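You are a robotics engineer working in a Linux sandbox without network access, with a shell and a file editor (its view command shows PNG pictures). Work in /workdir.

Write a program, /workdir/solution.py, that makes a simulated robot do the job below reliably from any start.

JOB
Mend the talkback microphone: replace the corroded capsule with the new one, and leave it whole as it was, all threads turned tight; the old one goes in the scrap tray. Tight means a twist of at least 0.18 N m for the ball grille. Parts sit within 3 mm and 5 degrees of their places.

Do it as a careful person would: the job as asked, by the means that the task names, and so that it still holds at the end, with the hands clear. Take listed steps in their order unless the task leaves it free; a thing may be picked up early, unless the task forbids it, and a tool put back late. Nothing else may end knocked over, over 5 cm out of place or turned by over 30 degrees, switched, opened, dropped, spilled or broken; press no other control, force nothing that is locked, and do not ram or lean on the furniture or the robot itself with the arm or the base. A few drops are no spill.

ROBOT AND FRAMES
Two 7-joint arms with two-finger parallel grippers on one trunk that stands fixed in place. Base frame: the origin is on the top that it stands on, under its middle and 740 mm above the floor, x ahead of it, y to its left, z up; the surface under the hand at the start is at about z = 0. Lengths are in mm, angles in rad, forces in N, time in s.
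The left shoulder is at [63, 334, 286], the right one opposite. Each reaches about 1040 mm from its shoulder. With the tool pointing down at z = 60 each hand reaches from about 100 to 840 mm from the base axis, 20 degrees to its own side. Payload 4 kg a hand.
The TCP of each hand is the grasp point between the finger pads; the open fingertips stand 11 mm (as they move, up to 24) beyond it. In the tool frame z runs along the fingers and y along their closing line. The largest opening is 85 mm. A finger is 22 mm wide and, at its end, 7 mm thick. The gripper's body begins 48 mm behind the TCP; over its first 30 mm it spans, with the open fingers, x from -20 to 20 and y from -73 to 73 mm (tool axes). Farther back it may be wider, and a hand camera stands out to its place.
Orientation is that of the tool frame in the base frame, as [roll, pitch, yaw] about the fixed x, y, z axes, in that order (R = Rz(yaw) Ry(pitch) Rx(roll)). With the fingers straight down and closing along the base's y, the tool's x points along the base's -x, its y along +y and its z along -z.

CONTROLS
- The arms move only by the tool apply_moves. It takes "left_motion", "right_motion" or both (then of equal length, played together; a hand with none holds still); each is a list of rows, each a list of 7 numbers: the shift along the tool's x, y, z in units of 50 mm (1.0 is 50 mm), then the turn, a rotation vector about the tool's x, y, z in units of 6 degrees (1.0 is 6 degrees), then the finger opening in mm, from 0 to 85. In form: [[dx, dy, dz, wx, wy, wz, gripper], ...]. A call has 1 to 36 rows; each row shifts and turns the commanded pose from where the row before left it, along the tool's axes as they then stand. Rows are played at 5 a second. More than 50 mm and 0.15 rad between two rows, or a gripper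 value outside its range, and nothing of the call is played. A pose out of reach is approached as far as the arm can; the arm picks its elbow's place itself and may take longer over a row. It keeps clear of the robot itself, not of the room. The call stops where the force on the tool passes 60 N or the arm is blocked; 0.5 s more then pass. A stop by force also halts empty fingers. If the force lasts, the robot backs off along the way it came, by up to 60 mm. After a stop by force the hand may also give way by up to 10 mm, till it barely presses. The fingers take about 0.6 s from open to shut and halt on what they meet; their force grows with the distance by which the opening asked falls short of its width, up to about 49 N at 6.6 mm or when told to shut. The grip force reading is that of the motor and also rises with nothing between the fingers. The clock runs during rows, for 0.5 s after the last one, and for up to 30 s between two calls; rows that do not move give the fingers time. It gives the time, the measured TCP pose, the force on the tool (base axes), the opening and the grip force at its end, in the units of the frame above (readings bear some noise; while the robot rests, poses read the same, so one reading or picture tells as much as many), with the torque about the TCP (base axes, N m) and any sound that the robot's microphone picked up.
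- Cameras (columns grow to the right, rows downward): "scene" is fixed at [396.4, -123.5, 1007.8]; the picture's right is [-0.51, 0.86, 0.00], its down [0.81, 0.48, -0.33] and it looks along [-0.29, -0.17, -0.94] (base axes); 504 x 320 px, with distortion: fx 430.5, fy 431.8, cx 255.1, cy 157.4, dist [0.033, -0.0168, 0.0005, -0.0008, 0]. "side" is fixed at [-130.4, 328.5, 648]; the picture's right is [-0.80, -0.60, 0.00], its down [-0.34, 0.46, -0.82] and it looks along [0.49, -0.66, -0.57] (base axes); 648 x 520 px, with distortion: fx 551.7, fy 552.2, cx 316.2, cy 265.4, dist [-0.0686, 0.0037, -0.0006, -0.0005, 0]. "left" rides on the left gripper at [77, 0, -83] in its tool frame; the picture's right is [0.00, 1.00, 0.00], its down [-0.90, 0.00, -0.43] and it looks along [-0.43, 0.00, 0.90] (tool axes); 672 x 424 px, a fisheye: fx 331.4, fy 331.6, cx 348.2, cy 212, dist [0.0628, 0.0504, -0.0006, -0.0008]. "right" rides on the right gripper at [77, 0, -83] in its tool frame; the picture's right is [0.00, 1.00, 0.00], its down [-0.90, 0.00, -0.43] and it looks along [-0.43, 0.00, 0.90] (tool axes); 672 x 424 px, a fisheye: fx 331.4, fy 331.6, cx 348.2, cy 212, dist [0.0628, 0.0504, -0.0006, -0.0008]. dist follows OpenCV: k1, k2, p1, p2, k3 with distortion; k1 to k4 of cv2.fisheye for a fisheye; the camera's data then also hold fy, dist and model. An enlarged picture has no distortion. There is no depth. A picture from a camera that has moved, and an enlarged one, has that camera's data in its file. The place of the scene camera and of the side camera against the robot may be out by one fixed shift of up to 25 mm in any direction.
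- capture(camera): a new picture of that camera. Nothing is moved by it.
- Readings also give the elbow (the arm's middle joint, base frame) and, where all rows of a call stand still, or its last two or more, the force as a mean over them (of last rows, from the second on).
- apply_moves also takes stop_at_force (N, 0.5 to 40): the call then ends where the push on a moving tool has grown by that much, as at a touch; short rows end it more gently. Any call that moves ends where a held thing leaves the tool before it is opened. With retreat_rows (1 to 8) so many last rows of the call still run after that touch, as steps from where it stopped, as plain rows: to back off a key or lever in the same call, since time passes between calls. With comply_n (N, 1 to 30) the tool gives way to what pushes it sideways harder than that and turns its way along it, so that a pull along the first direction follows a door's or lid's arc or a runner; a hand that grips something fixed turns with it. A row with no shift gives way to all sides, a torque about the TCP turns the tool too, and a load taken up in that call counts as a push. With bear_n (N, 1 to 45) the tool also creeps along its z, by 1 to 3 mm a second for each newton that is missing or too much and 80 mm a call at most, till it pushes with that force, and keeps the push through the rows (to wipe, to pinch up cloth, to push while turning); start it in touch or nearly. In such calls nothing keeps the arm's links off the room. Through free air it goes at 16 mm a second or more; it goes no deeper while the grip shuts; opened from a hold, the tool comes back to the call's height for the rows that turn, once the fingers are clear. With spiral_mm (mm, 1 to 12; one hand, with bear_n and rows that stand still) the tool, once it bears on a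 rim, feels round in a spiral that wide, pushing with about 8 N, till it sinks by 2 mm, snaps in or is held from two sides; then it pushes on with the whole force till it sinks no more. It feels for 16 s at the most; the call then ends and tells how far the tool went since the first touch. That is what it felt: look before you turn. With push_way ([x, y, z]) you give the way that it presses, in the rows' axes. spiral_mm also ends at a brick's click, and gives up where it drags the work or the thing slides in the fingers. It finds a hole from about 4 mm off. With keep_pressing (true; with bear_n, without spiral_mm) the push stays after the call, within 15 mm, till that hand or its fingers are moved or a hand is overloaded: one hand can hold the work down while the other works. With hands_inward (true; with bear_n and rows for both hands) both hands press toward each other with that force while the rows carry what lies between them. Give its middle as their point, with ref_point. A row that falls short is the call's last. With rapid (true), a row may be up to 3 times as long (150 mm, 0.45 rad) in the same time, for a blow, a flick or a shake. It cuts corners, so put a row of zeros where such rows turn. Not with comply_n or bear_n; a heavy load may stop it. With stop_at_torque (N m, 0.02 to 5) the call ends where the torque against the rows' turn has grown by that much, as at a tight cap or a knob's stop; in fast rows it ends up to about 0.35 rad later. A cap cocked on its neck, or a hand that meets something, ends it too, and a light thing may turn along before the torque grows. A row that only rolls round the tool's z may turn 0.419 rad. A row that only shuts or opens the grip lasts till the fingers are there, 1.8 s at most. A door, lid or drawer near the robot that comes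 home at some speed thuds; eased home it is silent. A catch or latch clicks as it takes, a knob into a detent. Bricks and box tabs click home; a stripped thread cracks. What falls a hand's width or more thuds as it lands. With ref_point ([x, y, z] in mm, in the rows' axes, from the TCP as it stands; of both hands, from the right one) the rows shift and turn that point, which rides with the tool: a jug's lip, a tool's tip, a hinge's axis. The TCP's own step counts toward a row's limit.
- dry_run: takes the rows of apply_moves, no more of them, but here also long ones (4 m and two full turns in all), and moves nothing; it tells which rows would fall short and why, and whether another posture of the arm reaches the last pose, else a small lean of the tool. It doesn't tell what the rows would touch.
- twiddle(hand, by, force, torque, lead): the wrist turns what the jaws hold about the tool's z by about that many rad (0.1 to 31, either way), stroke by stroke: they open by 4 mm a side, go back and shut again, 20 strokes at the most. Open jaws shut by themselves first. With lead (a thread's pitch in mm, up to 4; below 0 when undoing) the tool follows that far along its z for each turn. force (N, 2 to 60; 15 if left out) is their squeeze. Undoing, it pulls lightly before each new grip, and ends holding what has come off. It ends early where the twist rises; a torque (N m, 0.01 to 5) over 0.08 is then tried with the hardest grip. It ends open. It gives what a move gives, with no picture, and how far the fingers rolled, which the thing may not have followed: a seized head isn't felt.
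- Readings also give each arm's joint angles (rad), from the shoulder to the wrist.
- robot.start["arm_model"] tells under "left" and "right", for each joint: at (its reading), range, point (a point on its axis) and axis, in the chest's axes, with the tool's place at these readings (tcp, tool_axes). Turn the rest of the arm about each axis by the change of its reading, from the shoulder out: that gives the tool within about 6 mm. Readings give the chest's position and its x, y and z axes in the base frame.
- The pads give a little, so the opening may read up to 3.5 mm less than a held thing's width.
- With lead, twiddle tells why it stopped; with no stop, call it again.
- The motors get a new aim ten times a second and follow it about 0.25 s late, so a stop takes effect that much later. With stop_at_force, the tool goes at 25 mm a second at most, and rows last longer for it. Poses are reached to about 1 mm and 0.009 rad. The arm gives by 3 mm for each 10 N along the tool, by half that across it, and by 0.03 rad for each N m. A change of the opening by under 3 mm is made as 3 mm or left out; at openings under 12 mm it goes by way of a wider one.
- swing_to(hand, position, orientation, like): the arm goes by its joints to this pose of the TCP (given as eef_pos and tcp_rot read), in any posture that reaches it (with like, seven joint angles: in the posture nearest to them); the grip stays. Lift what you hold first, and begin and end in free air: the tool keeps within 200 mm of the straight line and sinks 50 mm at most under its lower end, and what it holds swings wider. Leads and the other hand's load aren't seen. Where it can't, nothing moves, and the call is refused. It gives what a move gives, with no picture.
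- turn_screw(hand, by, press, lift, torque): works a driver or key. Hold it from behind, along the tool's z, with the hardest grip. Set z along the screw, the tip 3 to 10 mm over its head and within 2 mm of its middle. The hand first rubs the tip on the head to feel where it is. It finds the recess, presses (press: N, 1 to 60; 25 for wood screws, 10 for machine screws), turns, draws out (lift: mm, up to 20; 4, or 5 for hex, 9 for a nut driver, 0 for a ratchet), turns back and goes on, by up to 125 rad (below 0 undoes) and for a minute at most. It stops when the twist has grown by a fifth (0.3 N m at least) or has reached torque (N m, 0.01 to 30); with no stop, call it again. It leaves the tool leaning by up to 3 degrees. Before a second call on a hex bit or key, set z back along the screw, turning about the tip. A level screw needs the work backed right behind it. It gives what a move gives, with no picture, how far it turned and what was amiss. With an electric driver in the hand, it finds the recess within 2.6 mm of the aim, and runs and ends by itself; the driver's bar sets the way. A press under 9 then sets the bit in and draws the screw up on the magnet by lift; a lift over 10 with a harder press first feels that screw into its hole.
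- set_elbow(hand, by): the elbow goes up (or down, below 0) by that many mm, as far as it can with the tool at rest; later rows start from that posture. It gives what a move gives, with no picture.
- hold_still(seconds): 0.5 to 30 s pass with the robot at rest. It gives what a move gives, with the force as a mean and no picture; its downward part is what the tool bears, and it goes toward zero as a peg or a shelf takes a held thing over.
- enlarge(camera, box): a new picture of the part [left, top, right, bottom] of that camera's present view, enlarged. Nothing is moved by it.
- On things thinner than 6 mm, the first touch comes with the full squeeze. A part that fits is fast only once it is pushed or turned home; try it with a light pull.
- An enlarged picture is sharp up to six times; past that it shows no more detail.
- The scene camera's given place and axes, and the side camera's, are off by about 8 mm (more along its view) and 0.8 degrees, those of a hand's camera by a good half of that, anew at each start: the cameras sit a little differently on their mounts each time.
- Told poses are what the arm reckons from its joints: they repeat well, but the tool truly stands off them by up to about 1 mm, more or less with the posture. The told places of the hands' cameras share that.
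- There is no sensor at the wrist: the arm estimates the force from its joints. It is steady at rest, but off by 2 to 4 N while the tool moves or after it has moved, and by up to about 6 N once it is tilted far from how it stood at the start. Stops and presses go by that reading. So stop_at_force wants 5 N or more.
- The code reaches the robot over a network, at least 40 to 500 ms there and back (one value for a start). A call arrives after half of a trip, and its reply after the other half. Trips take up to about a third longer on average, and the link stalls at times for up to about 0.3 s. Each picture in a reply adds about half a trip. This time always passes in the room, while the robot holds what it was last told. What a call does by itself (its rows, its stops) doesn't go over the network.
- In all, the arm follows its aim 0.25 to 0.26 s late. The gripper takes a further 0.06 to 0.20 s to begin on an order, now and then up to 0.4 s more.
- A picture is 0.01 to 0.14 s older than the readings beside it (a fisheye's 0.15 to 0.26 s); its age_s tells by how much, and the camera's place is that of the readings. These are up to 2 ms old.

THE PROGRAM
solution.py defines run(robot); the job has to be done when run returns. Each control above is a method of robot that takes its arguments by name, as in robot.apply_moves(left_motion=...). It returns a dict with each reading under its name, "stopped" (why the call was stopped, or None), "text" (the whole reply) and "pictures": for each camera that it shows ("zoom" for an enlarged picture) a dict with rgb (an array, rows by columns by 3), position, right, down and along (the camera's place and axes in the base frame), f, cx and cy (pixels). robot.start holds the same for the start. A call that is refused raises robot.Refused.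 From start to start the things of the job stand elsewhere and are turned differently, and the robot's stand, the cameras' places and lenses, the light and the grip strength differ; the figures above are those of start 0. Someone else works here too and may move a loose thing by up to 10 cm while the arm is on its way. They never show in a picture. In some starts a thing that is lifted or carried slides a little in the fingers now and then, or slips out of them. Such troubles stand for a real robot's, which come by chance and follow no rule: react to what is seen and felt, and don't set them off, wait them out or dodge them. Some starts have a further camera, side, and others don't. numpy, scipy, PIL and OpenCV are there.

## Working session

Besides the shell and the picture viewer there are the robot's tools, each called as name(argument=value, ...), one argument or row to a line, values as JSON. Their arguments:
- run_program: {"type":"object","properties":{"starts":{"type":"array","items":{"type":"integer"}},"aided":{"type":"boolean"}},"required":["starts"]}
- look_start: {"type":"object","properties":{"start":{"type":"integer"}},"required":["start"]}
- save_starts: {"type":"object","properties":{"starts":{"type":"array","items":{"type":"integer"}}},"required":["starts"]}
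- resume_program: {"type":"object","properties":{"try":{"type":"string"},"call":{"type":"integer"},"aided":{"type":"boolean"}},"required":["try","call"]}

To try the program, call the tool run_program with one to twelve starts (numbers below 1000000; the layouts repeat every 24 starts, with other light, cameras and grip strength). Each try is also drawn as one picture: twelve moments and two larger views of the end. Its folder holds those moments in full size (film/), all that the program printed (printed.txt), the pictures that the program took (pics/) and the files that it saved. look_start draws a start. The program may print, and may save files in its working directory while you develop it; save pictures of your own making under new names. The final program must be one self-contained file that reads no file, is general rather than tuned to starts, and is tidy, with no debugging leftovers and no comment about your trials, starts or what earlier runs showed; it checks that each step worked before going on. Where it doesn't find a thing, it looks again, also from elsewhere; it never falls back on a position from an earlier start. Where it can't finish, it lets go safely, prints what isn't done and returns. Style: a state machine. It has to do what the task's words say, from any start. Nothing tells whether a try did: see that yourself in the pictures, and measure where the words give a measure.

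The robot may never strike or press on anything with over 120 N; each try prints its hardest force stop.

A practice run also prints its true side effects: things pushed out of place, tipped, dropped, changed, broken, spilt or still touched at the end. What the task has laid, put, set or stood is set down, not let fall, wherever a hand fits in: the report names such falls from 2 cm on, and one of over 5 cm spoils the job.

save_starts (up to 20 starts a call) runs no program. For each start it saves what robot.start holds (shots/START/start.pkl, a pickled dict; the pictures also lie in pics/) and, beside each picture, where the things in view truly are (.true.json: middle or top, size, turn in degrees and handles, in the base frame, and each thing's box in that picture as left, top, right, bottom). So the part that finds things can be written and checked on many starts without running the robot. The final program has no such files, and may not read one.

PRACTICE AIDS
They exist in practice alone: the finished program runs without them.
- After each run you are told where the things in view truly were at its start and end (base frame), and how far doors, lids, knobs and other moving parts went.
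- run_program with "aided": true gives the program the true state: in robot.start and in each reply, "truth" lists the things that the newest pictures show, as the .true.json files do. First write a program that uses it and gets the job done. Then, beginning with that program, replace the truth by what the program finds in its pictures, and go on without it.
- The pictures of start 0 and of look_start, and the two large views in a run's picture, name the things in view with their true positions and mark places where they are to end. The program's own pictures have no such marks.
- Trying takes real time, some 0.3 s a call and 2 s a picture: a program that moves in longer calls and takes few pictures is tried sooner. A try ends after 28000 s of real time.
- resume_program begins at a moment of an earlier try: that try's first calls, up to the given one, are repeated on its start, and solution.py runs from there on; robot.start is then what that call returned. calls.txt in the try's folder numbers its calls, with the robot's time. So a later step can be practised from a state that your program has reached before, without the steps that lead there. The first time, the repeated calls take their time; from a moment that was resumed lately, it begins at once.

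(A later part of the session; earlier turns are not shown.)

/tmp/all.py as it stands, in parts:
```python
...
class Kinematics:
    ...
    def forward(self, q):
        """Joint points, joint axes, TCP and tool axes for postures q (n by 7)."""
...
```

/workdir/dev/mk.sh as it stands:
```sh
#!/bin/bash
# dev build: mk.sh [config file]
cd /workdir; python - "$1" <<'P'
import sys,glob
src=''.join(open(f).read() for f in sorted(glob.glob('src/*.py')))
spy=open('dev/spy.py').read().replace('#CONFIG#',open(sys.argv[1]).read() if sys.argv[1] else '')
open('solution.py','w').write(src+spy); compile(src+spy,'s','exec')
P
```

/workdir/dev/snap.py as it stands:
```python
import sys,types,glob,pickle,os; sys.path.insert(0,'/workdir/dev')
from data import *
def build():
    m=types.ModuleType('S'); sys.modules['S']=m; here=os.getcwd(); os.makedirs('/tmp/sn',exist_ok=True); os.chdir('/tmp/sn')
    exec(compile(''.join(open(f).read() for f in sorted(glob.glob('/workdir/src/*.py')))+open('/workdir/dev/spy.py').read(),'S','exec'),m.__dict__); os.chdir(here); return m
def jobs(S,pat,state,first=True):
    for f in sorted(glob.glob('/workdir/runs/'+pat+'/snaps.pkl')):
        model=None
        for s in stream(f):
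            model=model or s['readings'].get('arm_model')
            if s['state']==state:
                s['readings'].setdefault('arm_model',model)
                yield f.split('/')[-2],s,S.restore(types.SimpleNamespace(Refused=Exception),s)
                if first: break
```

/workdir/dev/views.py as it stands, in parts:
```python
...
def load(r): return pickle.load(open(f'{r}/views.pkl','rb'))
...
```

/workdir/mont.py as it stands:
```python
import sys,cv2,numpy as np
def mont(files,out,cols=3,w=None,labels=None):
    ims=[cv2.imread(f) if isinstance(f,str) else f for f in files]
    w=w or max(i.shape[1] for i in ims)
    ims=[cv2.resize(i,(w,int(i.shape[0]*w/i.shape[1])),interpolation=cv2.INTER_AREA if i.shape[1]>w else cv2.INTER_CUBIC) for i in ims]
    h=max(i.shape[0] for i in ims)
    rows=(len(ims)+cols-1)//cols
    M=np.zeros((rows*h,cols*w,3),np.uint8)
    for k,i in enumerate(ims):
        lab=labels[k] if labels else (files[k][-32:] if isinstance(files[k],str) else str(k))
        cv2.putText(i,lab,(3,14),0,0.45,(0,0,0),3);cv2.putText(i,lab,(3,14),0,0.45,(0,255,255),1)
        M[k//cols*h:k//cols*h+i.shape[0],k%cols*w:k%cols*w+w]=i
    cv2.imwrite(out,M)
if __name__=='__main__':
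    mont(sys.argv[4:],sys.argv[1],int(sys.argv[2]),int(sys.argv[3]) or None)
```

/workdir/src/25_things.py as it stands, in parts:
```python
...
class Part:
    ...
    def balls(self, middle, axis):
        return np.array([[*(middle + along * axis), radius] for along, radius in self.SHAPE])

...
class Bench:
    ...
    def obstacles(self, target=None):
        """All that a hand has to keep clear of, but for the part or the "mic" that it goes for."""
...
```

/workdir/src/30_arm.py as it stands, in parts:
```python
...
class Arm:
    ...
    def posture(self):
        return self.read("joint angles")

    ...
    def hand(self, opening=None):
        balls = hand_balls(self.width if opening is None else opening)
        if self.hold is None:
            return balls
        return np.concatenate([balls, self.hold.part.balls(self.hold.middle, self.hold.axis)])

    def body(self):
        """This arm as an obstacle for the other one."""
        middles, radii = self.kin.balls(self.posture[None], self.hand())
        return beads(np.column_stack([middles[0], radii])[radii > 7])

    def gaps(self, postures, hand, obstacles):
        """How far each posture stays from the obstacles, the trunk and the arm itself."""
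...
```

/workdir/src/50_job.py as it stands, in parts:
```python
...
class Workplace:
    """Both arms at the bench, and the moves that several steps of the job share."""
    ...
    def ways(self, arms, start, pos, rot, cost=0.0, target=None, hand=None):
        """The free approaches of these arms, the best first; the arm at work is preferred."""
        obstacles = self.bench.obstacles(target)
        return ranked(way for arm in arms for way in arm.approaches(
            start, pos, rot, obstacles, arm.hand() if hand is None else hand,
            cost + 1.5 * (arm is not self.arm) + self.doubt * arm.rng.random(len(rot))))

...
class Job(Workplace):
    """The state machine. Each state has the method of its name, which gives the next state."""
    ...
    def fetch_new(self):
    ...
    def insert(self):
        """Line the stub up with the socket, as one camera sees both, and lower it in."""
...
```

run_program(
  starts=[100,101,102,103,104,105,106,107,108,109,110,111],
)

```text
start 100: the program ran to its end; ended at 1017 s after 669 calls; force stops 0; side effects: none; picture: runs/030_start100/film.png
truly, at the start (base frame, mm): new capsule middle [335.0, 366.0, 12.0], turned 137.0 degrees; ball grille middle [255.0, 250.0, 156.0], turned -90.0 degrees; scrap top [234.0, 56.0, 4.0], turned -76.0 degrees; microphone leaflet middle [428.0, 215.0, 143.0], turned -92.0 degrees; scrap tray middle [234.0, 56.0, 13.0], turned -76.0 degrees; fret press lever middle [700.0, 340.0, 470.0], turned to -0.0 degrees (shut 0.0, open 100.0); maple block middle [660.0, -40.0, 135.0], turned 90.0 degrees; guitar neck middle [565.0, 300.0, 133.0], turned 90.0 degrees; blue patch plug middle [380.0, -135.0, 7.0], turned 2.0 degrees; blue patch plug middle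 [340.0, -135.0, 7.0], turned 2.0 degrees; purple patch plug middle [420.0, -135.0, 7.0], turned 2.0 degrees; yellow patch plug middle [300.0, -135.0, 7.0], turned 2.0 degrees; purple patch plug middle [460.0, -135.0, 7.0], turned 2.0 degrees; yellow patch plug middle [260.0, -135.0, 7.0], turned 2.0 degrees; talkback microphone middle [255.0, 250.0, 68.0], turned -90.0 degrees; fret press ram middle [731.0, 300.0, 271.0], slid to 0.0 (shut 0.0, open 25.0)
truly, at the end (base frame, mm): new capsule middle [256.0, 249.0, 146.0], turned 123.0 degrees; ball grille middle [256.0, 249.0, 156.0], turned 2.0 degrees; corroded capsule middle [233.0, 56.0, 21.0], turned -94.0 degrees; scrap top [234.0, 56.0, 4.0], turned -76.0 degrees; red patch plug middle [260.0, 635.0, 7.0], turned -178.0 degrees
truly, parts that move: fret press lever turns from 0 (shut) to 100 (open) degrees: -0 at the start, -0 to -0 on the way, -0 at the end; fret press ram slides from 0 (shut) to 25 (open) mm: 0 at the start, 0 to 0 on the way, 0 at the end
FETCH_GRILLE: the ball grille is no longer in its place
The microphone is mended.

start 101: the program ran to its end; ended at 816 s after 478 calls; force stops 0; side effects: none; picture: runs/030_start101/film.png
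truly, at the start (base frame, mm): new capsule middle [320.0, 524.0, 12.0], turned -112.0 degrees; ball grille middle [255.0, 250.0, 156.0], turned -90.0 degrees; scrap top [233.0, 59.0, 4.0], turned -84.0 degrees; fret press lever middle [700.0, 340.0, 470.0], turned to -0.0 degrees (shut 0.0, open 100.0); microphone leaflet middle [419.0, 222.0, 143.0], turned -93.0 degrees; middle fret middle [565.0, 300.0, 146.0], slid to 0.0 (shut 0.0, open 2.0); guitar neck middle [565.0, 300.0, 133.0], turned 90.0 degrees; maple block middle [660.0, -40.0, 135.0], turned 90.0 degrees; fret press ram middle [731.0, 300.0, 271.0], slid to 0.0 (shut 0.0, open 25.0); scrap tray middle [233.0, 59.0, 13.0], turned -84.0 degrees; blue patch plug middle [380.0, -136.0, 7.0], turned 2.0 degrees; blue patch plug middle [340.0, -136.0, 7.0], turned 2.0 degrees; purple patch plug middle [420.0, -136.0, 7.0], turned 2.0 degrees; yellow patch plug middle [300.0, -136.0, 7.0], turned 2.0 degrees; purple patch plug middle [460.0, -136.0, 7.0], turned 2.0 degrees; yellow patch plug middle [260.0, -136.0, 7.0], turned 2.0 degrees
truly, at the end (base frame, mm): new capsule middle [257.0, 253.0, 146.0], turned 70.0 degrees; ball grille middle [257.0, 253.0, 156.0], turned -18.0 degrees; corroded capsule middle [231.0, 59.0, 21.0], turned -74.0 degrees; scrap top [233.0, 59.0, 4.0], turned -84.0 degrees; red patch plug middle [260.0, 635.0, 7.0], turned -178.0 degrees
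truly, parts that move: fret press lever turns from 0 (shut) to 100 (open) degrees: -0 at the start, -0 to -0 on the way, -0 at the end; middle fret slides from 0 (shut) to 2 (open) mm: 0 at the start, 0 to 0 on the way, 0 at the end; fret press ram slides from 0 (shut) to 25 (open) mm: 0 at the start, 0 to 0 on the way, 0 at the end
The microphone is mended.

start 102: the program ran to its end; ended at 730 s after 378 calls; force stops 0; side effects: none; picture: runs/030_start102/film.png
truly, at the start (base frame, mm): new capsule middle [226.0, 326.0, 12.0], turned 29.0 degrees; ball grille middle [205.0, 200.0, 156.0], turned -90.0 degrees; scrap top [163.0, 1.0, 4.0], turned -113.0 degrees; middle fret middle [515.0, 250.0, 146.0], slid to 0.0 (shut 0.0, open 2.0); guitar neck middle [515.0, 250.0, 133.0], turned 90.0 degrees; fret press lever middle [650.0, 290.0, 470.0], turned to -0.0 degrees (shut 0.0, open 100.0); fret press ram middle [681.0, 250.0, 271.0], slid to 0.0 (shut 0.0, open 25.0); microphone leaflet middle [366.0, 220.0, 143.0], turned -87.0 degrees; polishing cloth middle [649.0, 647.0, 121.0], its own corners [[734.0, 763.0, 121.0], [538.0, 734.0, 121.0], [566.0, 538.0, 121.0], [761.0, 566.0, 121.0]], 100% lying open; green patch plug middle [330.0, 585.0, 7.0], turned -178.0 degrees; green patch plug middle [290.0, 585.0, 7.0], turned -178.0 degrees; maple block middle [610.0, -90.0, 135.0], turned 90.0 degrees; capsule board middle [218.0, 415.0, 7.0], turned -90.0 degrees; red patch plug middle [250.0, 585.0, 7.0], turned -178.0 degrees; talkback microphone middle [205.0, 200.0, 68.0], turned -90.0 degrees; red patch plug middle [210.0, 585.0, 7.0], turned -178.0 degrees
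truly, at the end (base frame, mm): new capsule middle [226.0, 326.0, 12.0], turned 29.0 degrees; ball grille middle [260.0, -60.0, 28.0], turned -60.0 degrees; corroded capsule middle [164.0, 3.0, 21.0], turned -106.0 degrees; scrap top [163.0, 1.0, 4.0], turned -113.0 degrees; red patch plug middle [210.0, 585.0, 7.0], turned -178.0 degrees; red patch lead middle [231.0, 709.0, 3.0]; red patch plug middle [250.0, 585.0, 7.0], turned -178.0 degrees
truly, parts that move: middle fret slides from 0 (shut) to 2 (open) mm: 0 at the start, 0 to 0 on the way, 0 at the end; fret press lever turns from 0 (shut) to 100 (open) degrees: -0 at the start, -0 to -0 on the way, -0 at the end; fret press ram slides from 0 (shut) to 25 (open) mm: 0 at the start, 0 to 0 on the way, 0 at the end
FETCH_NEW: no free way leads there
FETCH_NEW: no free way leads there
FETCH_NEW: no free way leads there
FETCH_NEW: no free way leads there
FETCH_NEW: no free way leads there
FETCH_NEW: no free way leads there
FETCH_NEW: no free way leads there
Not done: the new capsule is not seated; the ball grille is not screwed tight over the new capsule

start 103: the program ran to its end; ended at 1252 s after 694 calls; force stops 0; side effects: none; picture: runs/030_start103/film.png
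truly, at the start (base frame, mm): new capsule middle [277.0, 466.0, 12.0], turned -179.0 degrees; ball grille middle [205.0, 200.0, 156.0], turned -90.0 degrees; scrap top [204.0, 3.0, 4.0], turned -63.0 degrees; microphone leaflet middle [383.0, 226.0, 143.0], turned -90.0 degrees; middle fret middle [515.0, 250.0, 146.0], slid to 0.0 (shut 0.0, open 2.0); guitar neck middle [515.0, 250.0, 133.0], turned 90.0 degrees; fret press lever middle [650.0, 290.0, 470.0], turned to -0.0 degrees (shut 0.0, open 100.0); fret press ram middle [681.0, 250.0, 271.0], slid to 0.0 (shut 0.0, open 25.0); maple block middle [610.0, -90.0, 135.0], turned 90.0 degrees; green patch plug middle [330.0, 585.0, 7.0], turned -178.0 degrees; green patch plug middle [290.0, 585.0, 7.0], turned -178.0 degrees; polishing cloth middle [649.0, 647.0, 121.0], its own corners [[734.0, 763.0, 121.0], [538.0, 734.0, 121.0], [566.0, 538.0, 121.0], [761.0, 566.0, 121.0]], 100% lying open; talkback microphone middle [205.0, 200.0, 68.0], turned -90.0 degrees; red patch plug middle [250.0, 585.0, 7.0], turned -178.0 degrees; scrap tray middle [204.0, 3.0, 13.0], turned -63.0 degrees; red patch plug middle [210.0, 585.0, 7.0], turned -178.0 degrees
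truly, at the end (base frame, mm): new capsule middle [204.0, 202.0, 146.0], turned -3.0 degrees; ball grille middle [205.0, 202.0, 156.0], turned 92.0 degrees; corroded capsule middle [202.0, 4.0, 21.0], turned -78.0 degrees; scrap top [204.0, 3.0, 4.0], turned -63.0 degrees; red patch plug middle [210.0, 585.0, 7.0], turned -178.0 degrees; red patch lead middle [231.0, 709.0, 3.0]; red patch plug middle [250.0, 585.0, 7.0], turned -178.0 degrees
truly, parts that move: middle fret slides from 0 (shut) to 2 (open) mm: 0 at the start, 0 to 0 on the way, 0 at the end; fret press lever turns from 0 (shut) to 100 (open) degrees: -0 at the start, -0 to -0 on the way, -0 at the end; fret press ram slides from 0 (shut) to 25 (open) mm: 0 at the start, 0 to 0 on the way, 0 at the end
FETCH_NEW: the new capsule is no longer in its place
The microphone is mended.

start 104: the program ran to its end; ended at 752 s after 495 calls; force stops 0; side effects: none; picture: runs/030_start104/film.png
truly, at the start (base frame, mm): new capsule middle [315.0, 551.0, 12.0], turned 3.0 degrees; ball grille middle [255.0, 250.0, 156.0], turned -90.0 degrees; scrap top [222.0, 56.0, 4.0], turned -75.0 degrees; middle fret middle [565.0, 300.0, 146.0], slid to 0.0 (shut 0.0, open 2.0); microphone leaflet middle [427.0, 256.0, 143.0], turned -91.0 degrees; green patch plug middle [380.0, 635.0, 7.0], turned -178.0 degrees; guitar neck middle [565.0, 300.0, 133.0], turned 90.0 degrees; green patch plug middle [340.0, 635.0, 7.0], turned -178.0 degrees; maple block middle [660.0, -40.0, 135.0], turned 90.0 degrees; red patch plug middle [300.0, 635.0, 7.0], turned -178.0 degrees; scrap tray middle [222.0, 56.0, 13.0], turned -75.0 degrees; blue patch plug middle [380.0, -136.0,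 7.0], turned 2.0 degrees; blue patch plug middle [340.0, -136.0, 7.0], turned 2.0 degrees; purple patch plug middle [420.0, -136.0, 7.0], turned 2.0 degrees; polishing cloth middle [699.0, 697.0, 121.0], its own corners [[784.0, 813.0, 121.0], [588.0, 784.0, 121.0], [616.0, 588.0, 121.0], [811.0, 616.0, 121.0]], 100% lying open; yellow patch plug middle [300.0, -136.0, 7.0], turned 2.0 degrees
truly, at the end (base frame, mm): new capsule middle [254.0, 251.0, 146.0], turned 62.0 degrees; ball grille middle [254.0, 251.0, 156.0], turned 37.0 degrees; corroded capsule middle [221.0, 54.0, 21.0], turned -95.0 degrees; scrap top [222.0, 56.0, 4.0], turned -75.0 degrees; red patch plug middle [260.0, 635.0, 7.0], turned -178.0 degrees
truly, parts that move: middle fret slides from 0 (shut) to 2 (open) mm: 0 at the start, 0 to 0 on the way, 0 at the end; fret press lever turns from 0 (shut) to 100 (open) degrees: -0 at the start, -0 to -0 on the way, -0 at the end; fret press ram slides from 0 (shut) to 25 (open) mm: 0 at the start, 0 to 0 on the way, 0 at the end
The microphone is mended.

start 105: the program ran to its end; ended at 923 s after 521 calls; force stops 0; side effects: none; picture: runs/030_start105/film.png
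truly, at the start (base frame, mm): new capsule middle [179.0, 463.0, 12.0], turned -165.0 degrees; ball grille middle [255.0, 250.0, 156.0], turned -90.0 degrees; scrap top [230.0, 54.0, 4.0], turned -85.0 degrees; middle fret middle [565.0, 300.0, 146.0], slid to 0.0 (shut 0.0, open 2.0); guitar neck middle [565.0, 300.0, 133.0], turned 90.0 degrees; maple block middle [660.0, -40.0, 135.0], turned 90.0 degrees; scrap tray middle [230.0, 54.0, 13.0], turned -85.0 degrees; red patch plug middle [260.0, 635.0, 7.0], turned -178.0 degrees; talkback microphone middle [255.0, 250.0, 68.0], turned -90.0 degrees; microphone leaflet middle [426.0, 367.0, 143.0], turned -88.0 degrees; red patch plug middle [300.0, 635.0, 7.0], turned -178.0 degrees; red patch lead middle [281.0, 759.0, 3.0]; fret press lever middle [700.0, 340.0, 470.0], turned to -0.0 degrees (shut 0.0, open 100.0); blue patch plug middle [380.0, -136.0, 7.0], turned 2.0 degrees; blue patch plug middle [340.0, -136.0, 7.0], turned 2.0 degrees; purple patch plug middle [420.0, -136.0, 7.0], turned 2.0 degrees
truly, at the end (base frame, mm): new capsule middle [259.0, 252.0, 146.0], turned -170.0 degrees; ball grille middle [259.0, 252.0, 156.0], turned -50.0 degrees; corroded capsule middle [228.0, 55.0, 21.0], turned -88.0 degrees; scrap top [230.0, 54.0, 4.0], turned -85.0 degrees; red patch plug middle [260.0, 635.0, 7.0], turned -178.0 degrees
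truly, parts that move: middle fret slides from 0 (shut) to 2 (open) mm: 0 at the start, 0 to 0 on the way, 0 at the end; fret press lever turns from 0 (shut) to 100 (open) degrees: -0 at the start, -0 to -0 on the way, -0 at the end; fret press ram slides from 0 (shut) to 25 (open) mm: 0 at the start, 0 to 0 on the way, 0 at the end
FETCH_NEW: the new capsule is no longer in its place
The microphone is mended.

start 106: the program ran to its end; ended at 1049 s after 581 calls; force stops 0; side effects: none; picture: runs/030_start106/film.png
truly, at the start (base frame, mm): new capsule middle [247.0, 312.0, 12.0], turned -174.0 degrees; ball grille middle [205.0, 200.0, 156.0], turned -90.0 degrees; scrap top [185.0, 1.0, 4.0], turned -92.0 degrees; maple block middle [610.0, -90.0, 135.0], turned 90.0 degrees; fret press lever middle [650.0, 290.0, 470.0], turned to -0.0 degrees (shut 0.0, open 100.0); middle fret middle [515.0, 250.0, 146.0], slid to 0.0 (shut 0.0, open 2.0); microphone leaflet middle [369.0, 219.0, 143.0], turned -93.0 degrees; guitar neck middle [515.0, 250.0, 133.0], turned 90.0 degrees; fret press ram middle [681.0, 250.0, 271.0], slid to 0.0 (shut 0.0, open 25.0); scrap tray middle [185.0, 1.0, 13.0], turned -92.0 degrees; purple patch plug middle [370.0, -186.0, 7.0], turned 2.0 degrees; purple patch plug middle [410.0, -186.0, 7.0], turned 2.0 degrees; blue patch plug middle [330.0, -186.0, 7.0], turned 2.0 degrees; blue patch plug middle [290.0, -186.0, 7.0], turned 2.0 degrees; green patch plug middle [330.0, 585.0, 7.0], turned -178.0 degrees; yellow patch plug middle [250.0, -186.0, 7.0], turned 2.0 degrees
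truly, at the end (base frame, mm): new capsule middle [205.0, 199.0, 146.0], turned -60.0 degrees; ball grille middle [205.0, 199.0, 156.0], turned 24.0 degrees; corroded capsule middle [183.0, 2.0, 21.0], turned -106.0 degrees; scrap top [185.0, 1.0, 4.0], turned -92.0 degrees; red patch plug middle [210.0, 585.0, 7.0], turned -178.0 degrees; red patch lead middle [231.0, 709.0, 3.0]; red patch plug middle [250.0, 585.0, 7.0], turned -178.0 degrees
truly, parts that move: fret press lever turns from 0 (shut) to 100 (open) degrees: -0 at the start, -0 to -0 on the way, -0 at the end; middle fret slides from 0 (shut) to 2 (open) mm: 0 at the start, 0 to 0 on the way, 0 at the end; fret press ram slides from 0 (shut) to 25 (open) mm: 0 at the start, 0 to 0 on the way, 0 at the end
The microphone is mended.

start 107: the program ran to its end; ended at 1056 s after 585 calls; force stops 0; side effects: none; picture: runs/030_start107/film.png
truly, at the start (base frame, mm): new capsule middle [319.0, 366.0, 12.0], turned -114.0 degrees; ball grille middle [255.0, 250.0, 156.0], turned -90.0 degrees; scrap top [249.0, 44.0, 4.0], turned -71.0 degrees; microphone leaflet middle [431.0, 236.0, 143.0], turned -91.0 degrees; maple block middle [660.0, -40.0, 135.0], turned 90.0 degrees; scrap tray middle [249.0, 44.0, 13.0], turned -71.0 degrees; blue patch plug middle [380.0, -136.0, 7.0], turned 2.0 degrees; blue patch plug middle [340.0, -136.0, 7.0], turned 2.0 degrees; purple patch plug middle [420.0, -136.0, 7.0], turned 2.0 degrees; yellow patch plug middle [300.0, -136.0, 7.0], turned 2.0 degrees; purple patch plug middle [460.0, -136.0, 7.0], turned 2.0 degrees; fret press lever middle [700.0, 340.0, 470.0], turned to -0.0 degrees (shut 0.0, open 100.0); yellow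 patch plug middle [260.0, -136.0, 7.0], turned 2.0 degrees; guitar neck middle [565.0, 300.0, 133.0], turned 90.0 degrees; talkback microphone middle [255.0, 250.0, 68.0], turned -90.0 degrees; capsule board middle [249.0, 460.0, 7.0], turned -90.0 degrees
truly, at the end (base frame, mm): new capsule middle [255.0, 250.0, 146.0], turned 86.0 degrees; ball grille middle [255.0, 250.0, 156.0], turned 30.0 degrees; corroded capsule middle [249.0, 43.0, 21.0], turned -94.0 degrees; scrap top [249.0, 44.0, 4.0], turned -71.0 degrees; red patch plug middle [260.0, 635.0, 7.0], turned -178.0 degrees
truly, parts that move: fret press lever turns from 0 (shut) to 100 (open) degrees: -0 at the start, -0 to -0 on the way, -0 at the end; fret press ram slides from 0 (shut) to 25 (open) mm: 0 at the start, 0 to 0 on the way, 0 at the end; middle fret slides from 0 (shut) to 2 (open) mm: 0 at the start, 0 to 0 on the way, 0 at the end
FETCH_NEW: the new capsule is no longer in its place
The microphone is mended.

start 108: the program ran to its end; ended at 857 s after 473 calls; force stops 0; side effects: none; picture: runs/030_start108/film.png
truly, at the start (base frame, mm): new capsule middle [204.0, 553.0, 12.0], turned -152.0 degrees; ball grille middle [255.0, 250.0, 156.0], turned -90.0 degrees; scrap top [200.0, 58.0, 4.0], turned -70.0 degrees; microphone leaflet middle [415.0, 251.0, 143.0], turned -88.0 degrees; maple block middle [660.0, -40.0, 135.0], turned 90.0 degrees; middle fret middle [565.0, 300.0, 146.0], slid to 0.0 (shut 0.0, open 2.0); guitar neck middle [565.0, 300.0, 133.0], turned 90.0 degrees; scrap tray middle [200.0, 58.0, 13.0], turned -70.0 degrees; blue patch plug middle [380.0, -136.0, 7.0], turned 2.0 degrees; talkback microphone middle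 [255.0, 250.0, 68.0], turned -90.0 degrees; blue patch plug middle [340.0, -136.0, 7.0], turned 2.0 degrees; purple patch plug middle [420.0, -136.0, 7.0], turned 2.0 degrees; red patch plug middle [260.0, 635.0, 7.0], turned -178.0 degrees; yellow patch plug middle [300.0, -136.0, 7.0], turned 2.0 degrees; purple patch plug middle [460.0, -136.0, 7.0], turned 2.0 degrees; red patch plug middle [300.0, 635.0, 7.0], turned -178.0 degrees
truly, at the end (base frame, mm): new capsule middle [255.0, 250.0, 146.0], turned 74.0 degrees; ball grille middle [255.0, 250.0, 156.0], turned 31.0 degrees; corroded capsule middle [201.0, 61.0, 21.0], turned -95.0 degrees; scrap top [200.0, 58.0, 4.0], turned -70.0 degrees; red patch plug middle [260.0, 635.0, 7.0], turned -178.0 degrees
truly, parts that move: middle fret slides from 0 (shut) to 2 (open) mm: 0 at the start, 0 to 0 on the way, 0 at the end; fret press lever turns from 0 (shut) to 100 (open) degrees: -0 at the start, -0 to -0 on the way, -0 at the end
The microphone is mended.

start 109: the program ran to its end; ended at 967 s after 595 calls; force stops 0; side effects: none; picture: runs/030_start109/film.png
truly, at the start (base frame, mm): new capsule middle [319.0, 559.0, 12.0], turned 3.0 degrees; ball grille middle [255.0, 250.0, 156.0], turned -90.0 degrees; scrap top [239.0, 53.0, 4.0], turned -76.0 degrees; microphone leaflet middle [426.0, 232.0, 143.0], turned -89.0 degrees; green patch plug middle [380.0, 635.0, 7.0], turned -178.0 degrees; green patch plug middle [340.0, 635.0, 7.0], turned -178.0 degrees; red patch plug middle [300.0, 635.0, 7.0], turned -178.0 degrees; red patch plug middle [260.0, 635.0, 7.0], turned -178.0 degrees; capsule board middle [241.0, 457.0, 7.0], turned -97.0 degrees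; guitar neck middle [565.0, 300.0, 133.0], turned 90.0 degrees; maple block middle [660.0, -40.0, 135.0], turned 90.0 degrees; fret press lever middle [700.0, 340.0, 470.0], turned to -0.0 degrees (shut 0.0, open 100.0); scrap tray middle [239.0, 53.0, 13.0], turned -76.0 degrees; talkback microphone middle [255.0, 250.0, 68.0], turned -90.0 degrees; green patch lead middle [361.0, 759.0, 3.0]; red patch lead middle [281.0, 759.0, 3.0]
truly, at the end (base frame, mm): new capsule middle [258.0, 254.0, 146.0], turned 85.0 degrees; ball grille middle [258.0, 254.0, 156.0], turned -21.0 degrees; corroded capsule middle [237.0, 56.0, 21.0], turned -72.0 degrees; scrap top [239.0, 53.0, 4.0], turned -76.0 degrees; red patch plug middle [260.0, 635.0, 7.0], turned -178.0 degrees
truly, parts that move: fret press lever turns from 0 (shut) to 100 (open) degrees: -0 at the start, -0 to -0 on the way, -0 at the end; fret press ram slides from 0 (shut) to 25 (open) mm: 0 at the start, 0 to 0 on the way, 0 at the end; middle fret slides from 0 (shut) to 2 (open) mm: 0 at the start, 0 to 0 on the way, 0 at the end
FETCH_GRILLE: the ball grille is no longer in its place
The microphone is mended.

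start 110: the program ran to its end; ended at 768 s after 484 calls; force stops 0; side effects: none; picture: runs/030_start110/film.png
truly, at the start (base frame, mm): new capsule middle [225.0, 545.0, 12.0], turned -124.0 degrees; ball grille middle [255.0, 250.0, 156.0], turned -90.0 degrees; scrap top [251.0, 56.0, 4.0], turned -111.0 degrees; microphone leaflet middle [413.0, 219.0, 143.0], turned -91.0 degrees; middle fret middle [565.0, 300.0, 146.0], slid to 0.0 (shut 0.0, open 2.0); fret press lever middle [700.0, 340.0, 470.0], turned to -0.0 degrees (shut 0.0, open 100.0); guitar neck middle [565.0, 300.0, 133.0], turned 90.0 degrees; scrap tray middle [251.0, 56.0, 13.0], turned -111.0 degrees; maple block middle [660.0, -40.0, 135.0], turned 90.0 degrees; fret press ram middle [731.0, 300.0, 271.0], slid to 0.0 (shut 0.0, open 25.0); blue patch plug middle [380.0, -136.0, 7.0], turned 2.0 degrees; blue patch plug middle [340.0, -136.0, 7.0], turned 2.0 degrees; purple patch plug middle [420.0, -136.0, 7.0], turned 2.0 degrees; yellow patch plug middle [300.0, -136.0, 7.0], turned 2.0 degrees; purple patch plug middle [460.0, -136.0, 7.0], turned 2.0 degrees; talkback microphone middle [255.0, 250.0, 68.0], turned -90.0 degrees
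truly, at the end (base frame, mm): new capsule middle [255.0, 250.0, 146.0], turned 66.0 degrees; ball grille middle [255.0, 250.0, 156.0], turned 15.0 degrees; corroded capsule middle [250.0, 57.0, 21.0], turned -124.0 degrees; scrap top [251.0, 56.0, 4.0], turned -111.0 degrees; red patch plug middle [260.0, 635.0, 7.0], turned -178.0 degrees
truly, parts that move: middle fret slides from 0 (shut) to 2 (open) mm: 0 at the start, 0 to 0 on the way, 0 at the end; fret press lever turns from 0 (shut) to 100 (open) degrees: -0 at the start, -0 to -0 on the way, -0 at the end; fret press ram slides from 0 (shut) to 25 (open) mm: 0 at the start, 0 to 0 on the way, 0 at the end
The microphone is mended.

start 111: the program ran to its end; ended at 878 s after 572 calls; force stops 0; side effects: none; picture: runs/030_start111/film.png
truly, at the start (base frame, mm): new capsule middle [284.0, 556.0, 12.0], turned -61.0 degrees; ball grille middle [255.0, 250.0, 156.0], turned -90.0 degrees; scrap top [220.0, 54.0, 4.0], turned -112.0 degrees; microphone leaflet middle [419.0, 263.0, 143.0], turned -88.0 degrees; guitar neck middle [565.0, 300.0, 133.0], turned 90.0 degrees; fret press lever middle [700.0, 340.0, 470.0], turned to -0.0 degrees (shut 0.0, open 100.0); fret press ram middle [731.0, 300.0, 271.0], slid to 0.0 (shut 0.0, open 25.0); capsule board middle [244.0, 447.0, 7.0], turned -82.0 degrees; talkback microphone middle [255.0, 250.0, 68.0], turned -90.0 degrees; maple block middle [660.0, -40.0, 135.0], turned 90.0 degrees; green patch plug middle [380.0, 635.0, 7.0], turned -178.0 degrees; green patch plug middle [340.0, 635.0, 7.0], turned -178.0 degrees; scrap tray middle [220.0, 54.0, 13.0], turned -112.0 degrees; red patch plug middle [300.0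, 635.0, 7.0], turned -178.0 degrees; red patch plug middle [260.0, 635.0, 7.0], turned -178.0 degrees
truly, at the end (base frame, mm): new capsule middle [255.0, 250.0, 146.0], turned 91.0 degrees; ball grille middle [255.0, 250.0, 156.0], turned 7.0 degrees; corroded capsule middle [218.0, 54.0, 21.0], turned -95.0 degrees; scrap top [220.0, 54.0, 4.0], turned -112.0 degrees; red patch plug middle [260.0, 635.0, 7.0], turned -178.0 degrees
truly, parts that move: fret press lever turns from 0 (shut) to 100 (open) degrees: -0 at the start, -0 to -0 on the way, -0 at the end; fret press ram slides from 0 (shut) to 25 (open) mm: 0 at the start, 0 to 0 on the way, 0 at the end; middle fret slides from 0 (shut) to 2 (open) mm: 0 at the start, 0 to 0 on the way, 0 at the end
FETCH_GRILLE: the ball grille is no longer in its place
The microphone is mended.
```

```bash
cd /workdir && ls runs/030_start102 && ls runs/030_start102/pics | tail -12 && grep -n "capture\|enlarge" runs/030_start102/calls.txt | tail -8 | cut -c1-140
```

```text
calls.txt
film
film.png
pics
printed.txt
solution.py
411_right.json
411_right.png
413_zoom.json
413_zoom.png
415_zoom.json
415_zoom.png
420_right.json
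420_right.png
422_zoom.json
422_zoom.png
424_zoom.json
424_zoom.png
351:351 675.5 s enlarge
353:353 677.2 s enlarge
362:362 701.4 s capture
364:364 703.2 s enlarge
366:366 705.0 s enlarge
370:370 710.7 s capture
372:372 712.4 s enlarge
374:374 714.1 s enlarge
```

```bash
cd /workdir && ls runs/030_start102/pics | grep png | sed -n '44,64p' | tr '\n' ' '; python - <<'E'
import cv2,glob
from mont import mont
fs=sorted(glob.glob('runs/030_start102/pics/*.png'))
w=[f for f in fs if 'zoom' not in f][-6:]
print(w); mont([cv2.imread(f) for f in w[:4]],'v/a.png',2,560,[f[-14:] for f in w[:4]])
E
```

```text
285_zoom.png 287_zoom.png 297_right.png 299_zoom.png 301_zoom.png 305_right.png 308_zoom.png 310_zoom.png 318_right.png 321_zoom.png 323_zoom.png 327_right.png 329_zoom.png 331_zoom.png 340_right.png 342_zoom.png 344_zoom.png 348_right.png 350_zoom.png 352_zoom.png 362_right.png ['runs/030_start102/pics/370_right.png', 'runs/030_start102/pics/380_right.png', 'runs/030_start102/pics/389_right.png', 'runs/030_start102/pics/398_right.png', 'runs/030_start102/pics/411_right.png', 'runs/030_start102/pics/420_right.png']
```

View /workdir/v/a.png

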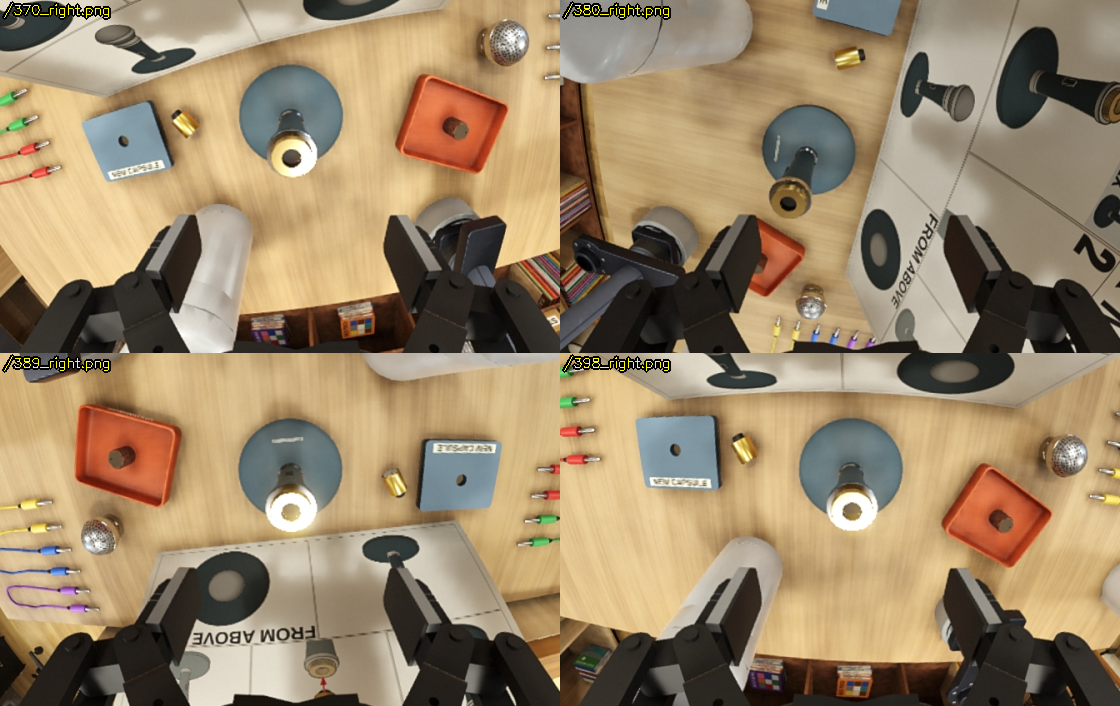

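```bash
cd /workdir && cp solution.py dev/final_v1.py && echo "CONFIG.update(stop=lambda job, state: job.failures[State.FETCH_NEW] > 0)" > dev/c_stop.py && dev/mk.sh dev/c_stop.py
```

```text
(no output)
```

run_program(
  starts=[102],
  aided=true,
)

```text
start 102: the program ran to its end; ended at 804 s after 460 calls; force stops 0; side effects: none; picture: runs/031_start102/film.png
truly, at the start (base frame, mm): new capsule middle [226.0, 326.0, 12.0], turned 29.0 degrees; ball grille middle [205.0, 200.0, 156.0], turned -90.0 degrees; scrap top [163.0, 1.0, 4.0], turned -113.0 degrees; middle fret middle [515.0, 250.0, 146.0], slid to 0.0 (shut 0.0, open 2.0); guitar neck middle [515.0, 250.0, 133.0], turned 90.0 degrees; fret press lever middle [650.0, 290.0, 470.0], turned to -0.0 degrees (shut 0.0, open 100.0); fret press ram middle [681.0, 250.0, 271.0], slid to 0.0 (shut 0.0, open 25.0); microphone leaflet middle [366.0, 220.0, 143.0], turned -87.0 degrees; polishing cloth middle [649.0, 647.0, 121.0], its own corners [[734.0, 763.0, 121.0], [538.0, 734.0, 121.0], [566.0, 538.0, 121.0], [761.0, 566.0, 121.0]], 100% lying open; green patch plug middle [330.0, 585.0, 7.0], turned -178.0 degrees; green patch plug middle [290.0, 585.0, 7.0], turned -178.0 degrees; maple block middle [610.0, -90.0, 135.0], turned 90.0 degrees; capsule board middle [218.0, 415.0, 7.0], turned -90.0 degrees; red patch plug middle [250.0, 585.0, 7.0], turned -178.0 degrees; talkback microphone middle [205.0, 200.0, 68.0], turned -90.0 degrees; red patch plug middle [210.0, 585.0, 7.0], turned -178.0 degrees
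truly, at the end (base frame, mm): new capsule middle [205.0, 202.0, 146.0], turned -70.0 degrees; ball grille middle [205.0, 202.0, 156.0], turned 31.0 degrees; corroded capsule middle [163.0, 3.0, 21.0], turned -108.0 degrees; scrap top [163.0, 1.0, 4.0], turned -113.0 degrees; red patch plug middle [210.0, 585.0, 7.0], turned -178.0 degrees; red patch lead middle [231.0, 709.0, 3.0]; red patch plug middle [250.0, 585.0, 7.0], turned -178.0 degrees
truly, parts that move: middle fret slides from 0 (shut) to 2 (open) mm: 0 at the start, 0 to 0 on the way, 0 at the end; fret press lever turns from 0 (shut) to 100 (open) degrees: -0 at the start, -0 to -0 on the way, -0 at the end; fret press ram slides from 0 (shut) to 25 (open) mm: 0 at the start, 0 to 0 on the way, 0 at the end
The microphone is mended.
survey calibrate unscrew put_aside pull scrap fetch_old fetch_new insert press fetch_grille cover tighten finish
```

```bash
cd /workdir && grep -A12 "STATE FETCH_NEW" runs/031_start102/log.txt | grep "go \|fit" | cut -c1-170; ls runs/030_start102/pics | grep "right.png\|left.png" | tr '\n' ' '; cat runs/030_start102/pics/420_right.json | head -c 600; echo; sed -n '355,378p' runs/030_start102/calls.txt | cut -c1-60 | tr '\n' ';'
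```

```text
  394.6 #209    go lookouts 2342 [('r', 2.2), ('r', 2.3), ('r', 2.3)]
  411.5 #218     fit <genexpr> tray_outline [42] [161.8    4.04  -1.98] score 1.00 cpu 0.7
  411.5 #218     fit measure capsule_outline [43] [226.56 326.99  11.5    0.49  -0.  ] score 0.87 cpu 0.8
  411.5 #218    go lookouts 2298 [('r', 1.1), ('r', 1.1), ('r', 1.2)]
  425.2 #224     fit <genexpr> tray_outline [42] [161.8    4.04  -1.98] score 1.00 cpu 0.8
000_left.png 000_right.png 013_left.png 016_right.png 028_left.png 036_left.png 043_left.png 060_right.png 067_right.png 074_right.png 084_right.png 093_right.png 184_right.png 192_right.png 252_right.png 261_right.png 267_right.png 275_right.png 283_right.png 297_right.png 305_right.png 318_right.png 327_right.png 340_right.png 348_right.png 362_right.png 370_right.png 380_right.png 389_right.png 398_right.png 411_right.png 420_right.png {"position": [277.6, 225.6, 317.3], "right": [0.3327, -0.943, -0.0037], "down": [-0.85, -0.3016, 0.4319], "along": [-0.4084, -0.1404, -0.9019], "f": 331.4, "cx": 348.2, "cy": 212.0, "fy": 331.6, "dist": [0.0628, 0.0504, -0.0006, -0.0008], "model": "fisheye", "age_s": 0.201}
355 687.3 s hold_still;356 690.6 s swing_to;357 693.7 s swing_to;358 696.8 s swing_to;359 699.0 s apply_moves;360 699.9 s apply_moves;361 701.2 s hold_still;362 701.4 s capture;363 702.9 s hold_still;364 703.2 s enlarge;365 704.6 s hold_still;366 705.0 s enlarge;367 708.2 s apply_moves;368 709.2 s apply_moves;369 710.4 s hold_still;370 710.7 s capture;371 712.1 s hold_still;372 712.4 s enlarge;373 713.9 s hold_still;374 714.1 s enlarge;375 722.9 s swing_to;376 726.3 s swing_to;377 729.6 s swing_to;
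```

```bash
cd /workdir && sed -n '228,300p' runs/030_start102/calls.txt | cut -c1-60 | sed 's/apply_moves/mv/; s/hold_still/h/; s/ s / /' | tr '\n' ';'; echo; grep -A28 "STATE FETCH_NEW" runs/031_start102/log.txt | cut -c1-190 | grep -v fit; python - <<'E'
import json,glob
for f in sorted(glob.glob('runs/030_start102/pics/[23]*right.json')): print(f[-14:-11],json.load(open(f))['position'],end=' ')
E
```

```text
228 453.2 enlarge;229 459.6 swing_to;230 461.6 mv;231 462.6 mv;232 463.9 h;233 464.2 capture;234 465.7 h;235 465.9 enlarge;236 467.4 h;237 467.6 enlarge;238 471.0 mv;239 472.0 mv;240 473.3 h;241 473.6 capture;242 475.0 h;243 475.5 enlarge;244 477.1 h;245 477.4 enlarge;246 487.2 h;247 491.0 h;248 492.0 mv;249 495.0 swing_to;250 498.4 swing_to;251 500.3 mv;252 501.3 mv;253 502.6 h;254 502.9 capture;255 504.3 h;256 504.6 enlarge;257 506.1 h;258 506.4 enlarge;259 509.6 mv;260 510.5 mv;261 511.8 h;262 512.1 capture;263 513.6 h;264 513.9 enlarge;265 515.4 h;266 515.9 enlarge;267 525.7 h;268 529.5 h;269 533.2 swing_to;270 535.9 swing_to;271 537.8 mv;272 538.8 mv;273 540.1 h;274 540.4 capture;275 541.8 h;276 542.1 enlarge;277 543.5 h;278 543.9 enlarge;279 547.2 mv;280 548.2 mv;281 549.5 h;282 549.8 capture;283 551.2 h;284 551.5 enlarge;285 553.0 h;286 553.3 enlarge;287 563.0 h;288 566.8 h;289 570.0 swing_to;290 573.0 swing_to;291 575.1 mv;292 576.1 mv;293 577.3 h;294 577.6 capture;295 579.0 h;296 579.3 enlarge;297 580.7 h;298 581.0 enlarge;299 584.4 mv;300 585.3 mv;
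  394.6 #209 STATE FETCH_NEW mic [204.95 200.52   0.  ]
  394.6 #209    go lookouts 2342 [('r', 2.2), ('r', 2.3), ('r', 2.3)]
  401.7 #210   r swing -> [173.7 201.5 261.5] F [ 1.3 -0.8  0.2] Tz -0.05 w 85.3 q [ 1.83  0.8   1.13  1.16 -0.73  1.62 -0.92] like 0.02  
  403.3 #211   r swing -> [221.1 264.  303.9] F [ 0.7 -0.9 -0.5] Tz -0.11 w 85.3 q [ 1.66  0.74  0.9   0.97 -0.63  1.5  -1.13] like 0.06  
  405.1 #212   r swing -> [286.6 339.9 354. ] F [-0.7 -1.6 -0.1] Tz -0.16 w 85.3 q [ 1.47  0.78  0.72  0.72 -0.58  1.4  -1.33] like 0.05  
  407.4 #213   r swing -> [226.2 328.  248.4] F [ 0.7 -0.8  0.5] Tz -0.02 w 85.3 q [ 1.36  1.1   0.38  0.22 -0.34  1.84 -1.01] like 0.02  
  408.4 #214   r swing -> [226.8 328.  249.8] F [ 0.7 -0.4  0.9] Tz -0.03 w 85.3 q [ 1.36  1.1   0.38  0.21 -0.35  1.84 -1.01] like 0.02  
  411.5 #218    go lookouts 2298 [('r', 1.1), ('r', 1.1), ('r', 1.2)]
  418.2 #219   r swing -> [226.4 327.6 250.2] F [ 0.7 -0.9  0.1] Tz -0.06 w 85.3 q [ 1.35  1.09  0.29  0.23 -0.27  1.83  0.02] like 0.08  
  422.2 #220   r swing -> [226.5 328.3 249.7] F [ 0.5 -0.3  0.9] Tz 0.02 w 85.3 q [ 1.35  1.1   0.33  0.21 -0.3   1.84  1.07] like 0.04  
  425.2 #224    go pick_up 56 [('r', 5.9), ('r', 6.0), ('r', 6.0)]
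  430.1 #225   r rows2 [0. 0. 0.] 0.00 g40 -> [226.9 327.5 250. ] F [ 0.89 -0.25  0.47] Tz -0.08 w 39.1 q7 1.073 el 478  
  434.4 #226   r swing -> [228.3 308.  107.4] F [ 1.5 -0.4  1. ] Tz -0.01 w 39.1 q [ 1.08  0.96 -0.4   1.06  0.23  1.05  2.23] like 0.03  
  437.2 #229   r rows1 [-0.12  0.19 -0.34] 0.00 g40 -> [228.3 309.4 107.4] F [ 0.1 -1.5  0.4] Tz -0.06 w 39.1 q7 2.227 el 530  
  441.1 #230   r rows16 [ 0.78 -1.12 79.56] 0.00 g40 -> [221.7 318.8  28.6] F [ 0.7 -0.6  0.9] Tz -0.04 w 39.1 q7 2.201 el 488  
  444.5 #233   r rows2 [0. 0. 0.] 0.00 g0 -> [221.8 318.8  29.1] F [ 0.74 -0.64  0.96] Tz -0.03 w 22.9 q7 2.201 el 488  
  444.5 #233       truth new capsule [227.0, 325.0, 12.0] 127.0 90
  446.5 #234   r rows6 [ -1.2    1.71 -79.45] 0.00 g0 -> [229.2 309.6 107. ] F [ 0.1 -0.8 -1.1] Tz -0.09 w 22.3 q7 2.213 el 527  
  446.5 #234       truth new capsule [234.0, 315.0, 90.0] 115.0 90
  446.5 #234 STATE INSERT mic [204.95 200.52   0.  ]
  446.5 #234    go insert 20 [('r', 4.9), ('r', 5.1), ('r', 5.1)]
  450.8 #235   r swing -> [255.2 461.3 203.5] F [ 0.7 -2.4 -1. ] Tz -0.19 w 22.3 q [ 0.94  0.96 -0.71  1.2   0.94  0.39  1.78] like 0.02  
252 [229.0, -33.3, 272.3] 261 [229.4, -33.9, 333.1] 267 [143.2, 78.5, 332.8] 275 [132.1, 225.5, 318.3] 283 [279.6, 186.0, 317.5] 297 [130.4, 225.8, 318.1] 305 [280.6, 185.3, 317.2] 318 [131.2, 226.3, 317.5] 327 [281.3, 185.7, 318.1] 340 [131.5, 226.0, 317.8] 348 [281.0, 187.1, 317.8] 362 [131.1, 225.4, 318.2] 370 [281.0, 185.7, 318.3] 380 [225.5, 334.8, 333.0] 389 [126.9, 206.4, 318.3] 398 [281.9, 207.3, 318.6] 
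```

```bash
cd /workdir && cat > dev/t_102.py <<'E'
from snap import *
import time
S=build()
for name,s,job in jobs(S,'031_start102','FETCH_NEW'):
    arm=job.arm; print(arm.pos,arm.posture,arm.other.posture)
    def go(self,ways,opening=None,alone=True):
        obst=[*self.bench.obstacles(),arm.other.body()]; hand=arm.hand()
        for k in [*range(10),15,30,60,120,250,500,1000,2000]:
            w=ways[k]; a=w.arm; ends=np.array([a.posture,w.posture]); eg=a.gaps(ends,hand,[*self.bench.obstacles(),a.other.body()])
            m,r=a.kin.balls(w.posture[None],hand); pts=a.kin.forward(w.posture[None])[0]
            G=[(o(m)-r).min() for o in [*self.bench.obstacles(),a.other.body(),*S.TRUNK,a.other.kin.column,a.behind_other]]
            print(k,a.name[0],f'{w.score:.1f}',w.pos,w.posture,eg,int(np.argmin(G)),len(G))
        raise SystemExit
    S.Workplace.go=go; S.Job.fetch_new(job)
E
python dev/t_102.py
```

```text
[205.6 200.7 235.4] [ 1.85  0.85  1.22  1.24 -0.79  1.54 -0.94] [-1.39  0.1  -0.01  1.35  0.    1.68  0.33]
0 r 2.2 [227. 328. 250.] [ 1.35  1.1   0.36  0.2  -0.34  1.85 -1.02] [-24.65  50.79] 12 13
1 r 2.3 [227. 328. 250.] [ 1.35  1.1   0.36  0.2  -0.34  1.85 -0.76] [-24.65  50.81] 12 13
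2 r 2.3 [227. 328. 250.] [ 1.35  1.1   0.36  0.2  -0.34  1.85 -1.28] [-24.65  50.76] 12 13
3 r 2.3 [227. 328. 250.] [ 1.39  1.11  0.72  0.21 -0.67  1.87 -0.98] [-24.65  41.39] 12 13
4 r 2.3 [227. 328. 250.] [ 1.35  1.1   0.36  0.2  -0.34  1.85 -0.5 ] [-24.65  50.83] 12 13
5 r 2.3 [227. 328. 250.] [ 1.39  1.11  0.72  0.21 -0.67  1.87 -0.72] [-24.65  41.43] 12 13
6 r 2.3 [227. 328. 250.] [ 1.35  1.1   0.36  0.2  -0.34  1.85 -1.54] [-24.65  50.74] 12 13
7 r 2.3 [227. 328. 250.] [ 1.39  1.11  0.72  0.21 -0.67  1.87 -1.24] [-24.65  41.35] 12 13
8 r 2.3 [227. 328. 250.] [ 1.35  1.1   0.36  0.2  -0.34  1.85 -0.23] [-24.65  46.78] 11 13
9 r 2.4 [227. 328. 250.] [ 1.39  1.11  0.72  0.21 -0.67  1.87 -0.46] [-24.65  41.46] 12 13
15 r 2.4 [227. 328. 250.] [ 1.39  1.11  0.72  0.21 -0.67  1.87 -0.2 ] [-24.65  41.49] 12 13
30 r 2.5 [227. 328. 250.] [ 1.39  1.11  0.72  0.21 -0.67  1.87 -2.29] [-24.65  41.24] 12 13
60 r 2.8 [227. 328. 250.] [ 1.29  1.12 -0.36  0.18  0.34  1.85  0.48] [-24.65  40.88] 11 13
120 r 3.1 [182.   250.06 250.  ] [ 1.36  0.73  0.    0.97 -0.    1.44 -1.88] [-24.65  44.38] 12 13
250 r 3.5 [227. 328. 250.] [ 1.26  1.17 -1.07  0.17  1.02  1.89 -1.68] [-24.65  60.14] 7 13
500 r 3.9 [227. 328. 250.] [-1.89 -1.11  2.78  0.22 -2.81 -1.83  0.5 ] [-24.65  40.88] 11 13
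1000 r 4.6 [136.09 259.18 250.  ] [ 1.44  0.73  0.    0.96 -0.    1.45 -1.7 ] [-24.65   9.95] 11 13
2000 l 5.8 [241.14 441.14 250.  ] [ 0.94 -0.52  0.98  2.22  0.45  1.26  0.61] [100.05  77.16] 0 13
```

```bash
cd /workdir && cat >> dev/t_102.py <<'E'
E
python - <<'E'
import sys; sys.path.insert(0,'/workdir/dev')
from snap import *
S=build()
for name,s,job in jobs(S,'031_start102','FETCH_NEW'):
    a=job.arm; m,r=a.kin.balls(a.posture[None],a.hand()); print(a.kin.forward(a.posture[None])[0][0])
    for i,o in enumerate([*job.bench.obstacles(),a.other.body(),*S.TRUNK,a.other.kin.column,a.behind_other]): print(i,(o(m)-r).min().round(1),(o(m)-r).argmin(),end=' | ')
E
```

```text
[[  60.   -330.    157.6 ]
 [  65.14 -328.55  285.9 ]
 [  27.96 -174.53  424.51]
 [ -18.47  -19.04  558.52]
 [ 130.3   126.75  548.47]
 [ 207.39  199.4   545.64]
 [ 206.83  200.18  378.24]]
0 91.6 48 | 1 210.4 38 | 2 96.4 38 | 3 294.4 38 | 4 235.3 14 | 5 199.4 38 | 6 210.4 38 | 7 100.0 44 | 8 166.8 17 | 9 115.0 30 | 10 6.4 4 | 11 97.1 44 | 12 -24.6 5 | 
```

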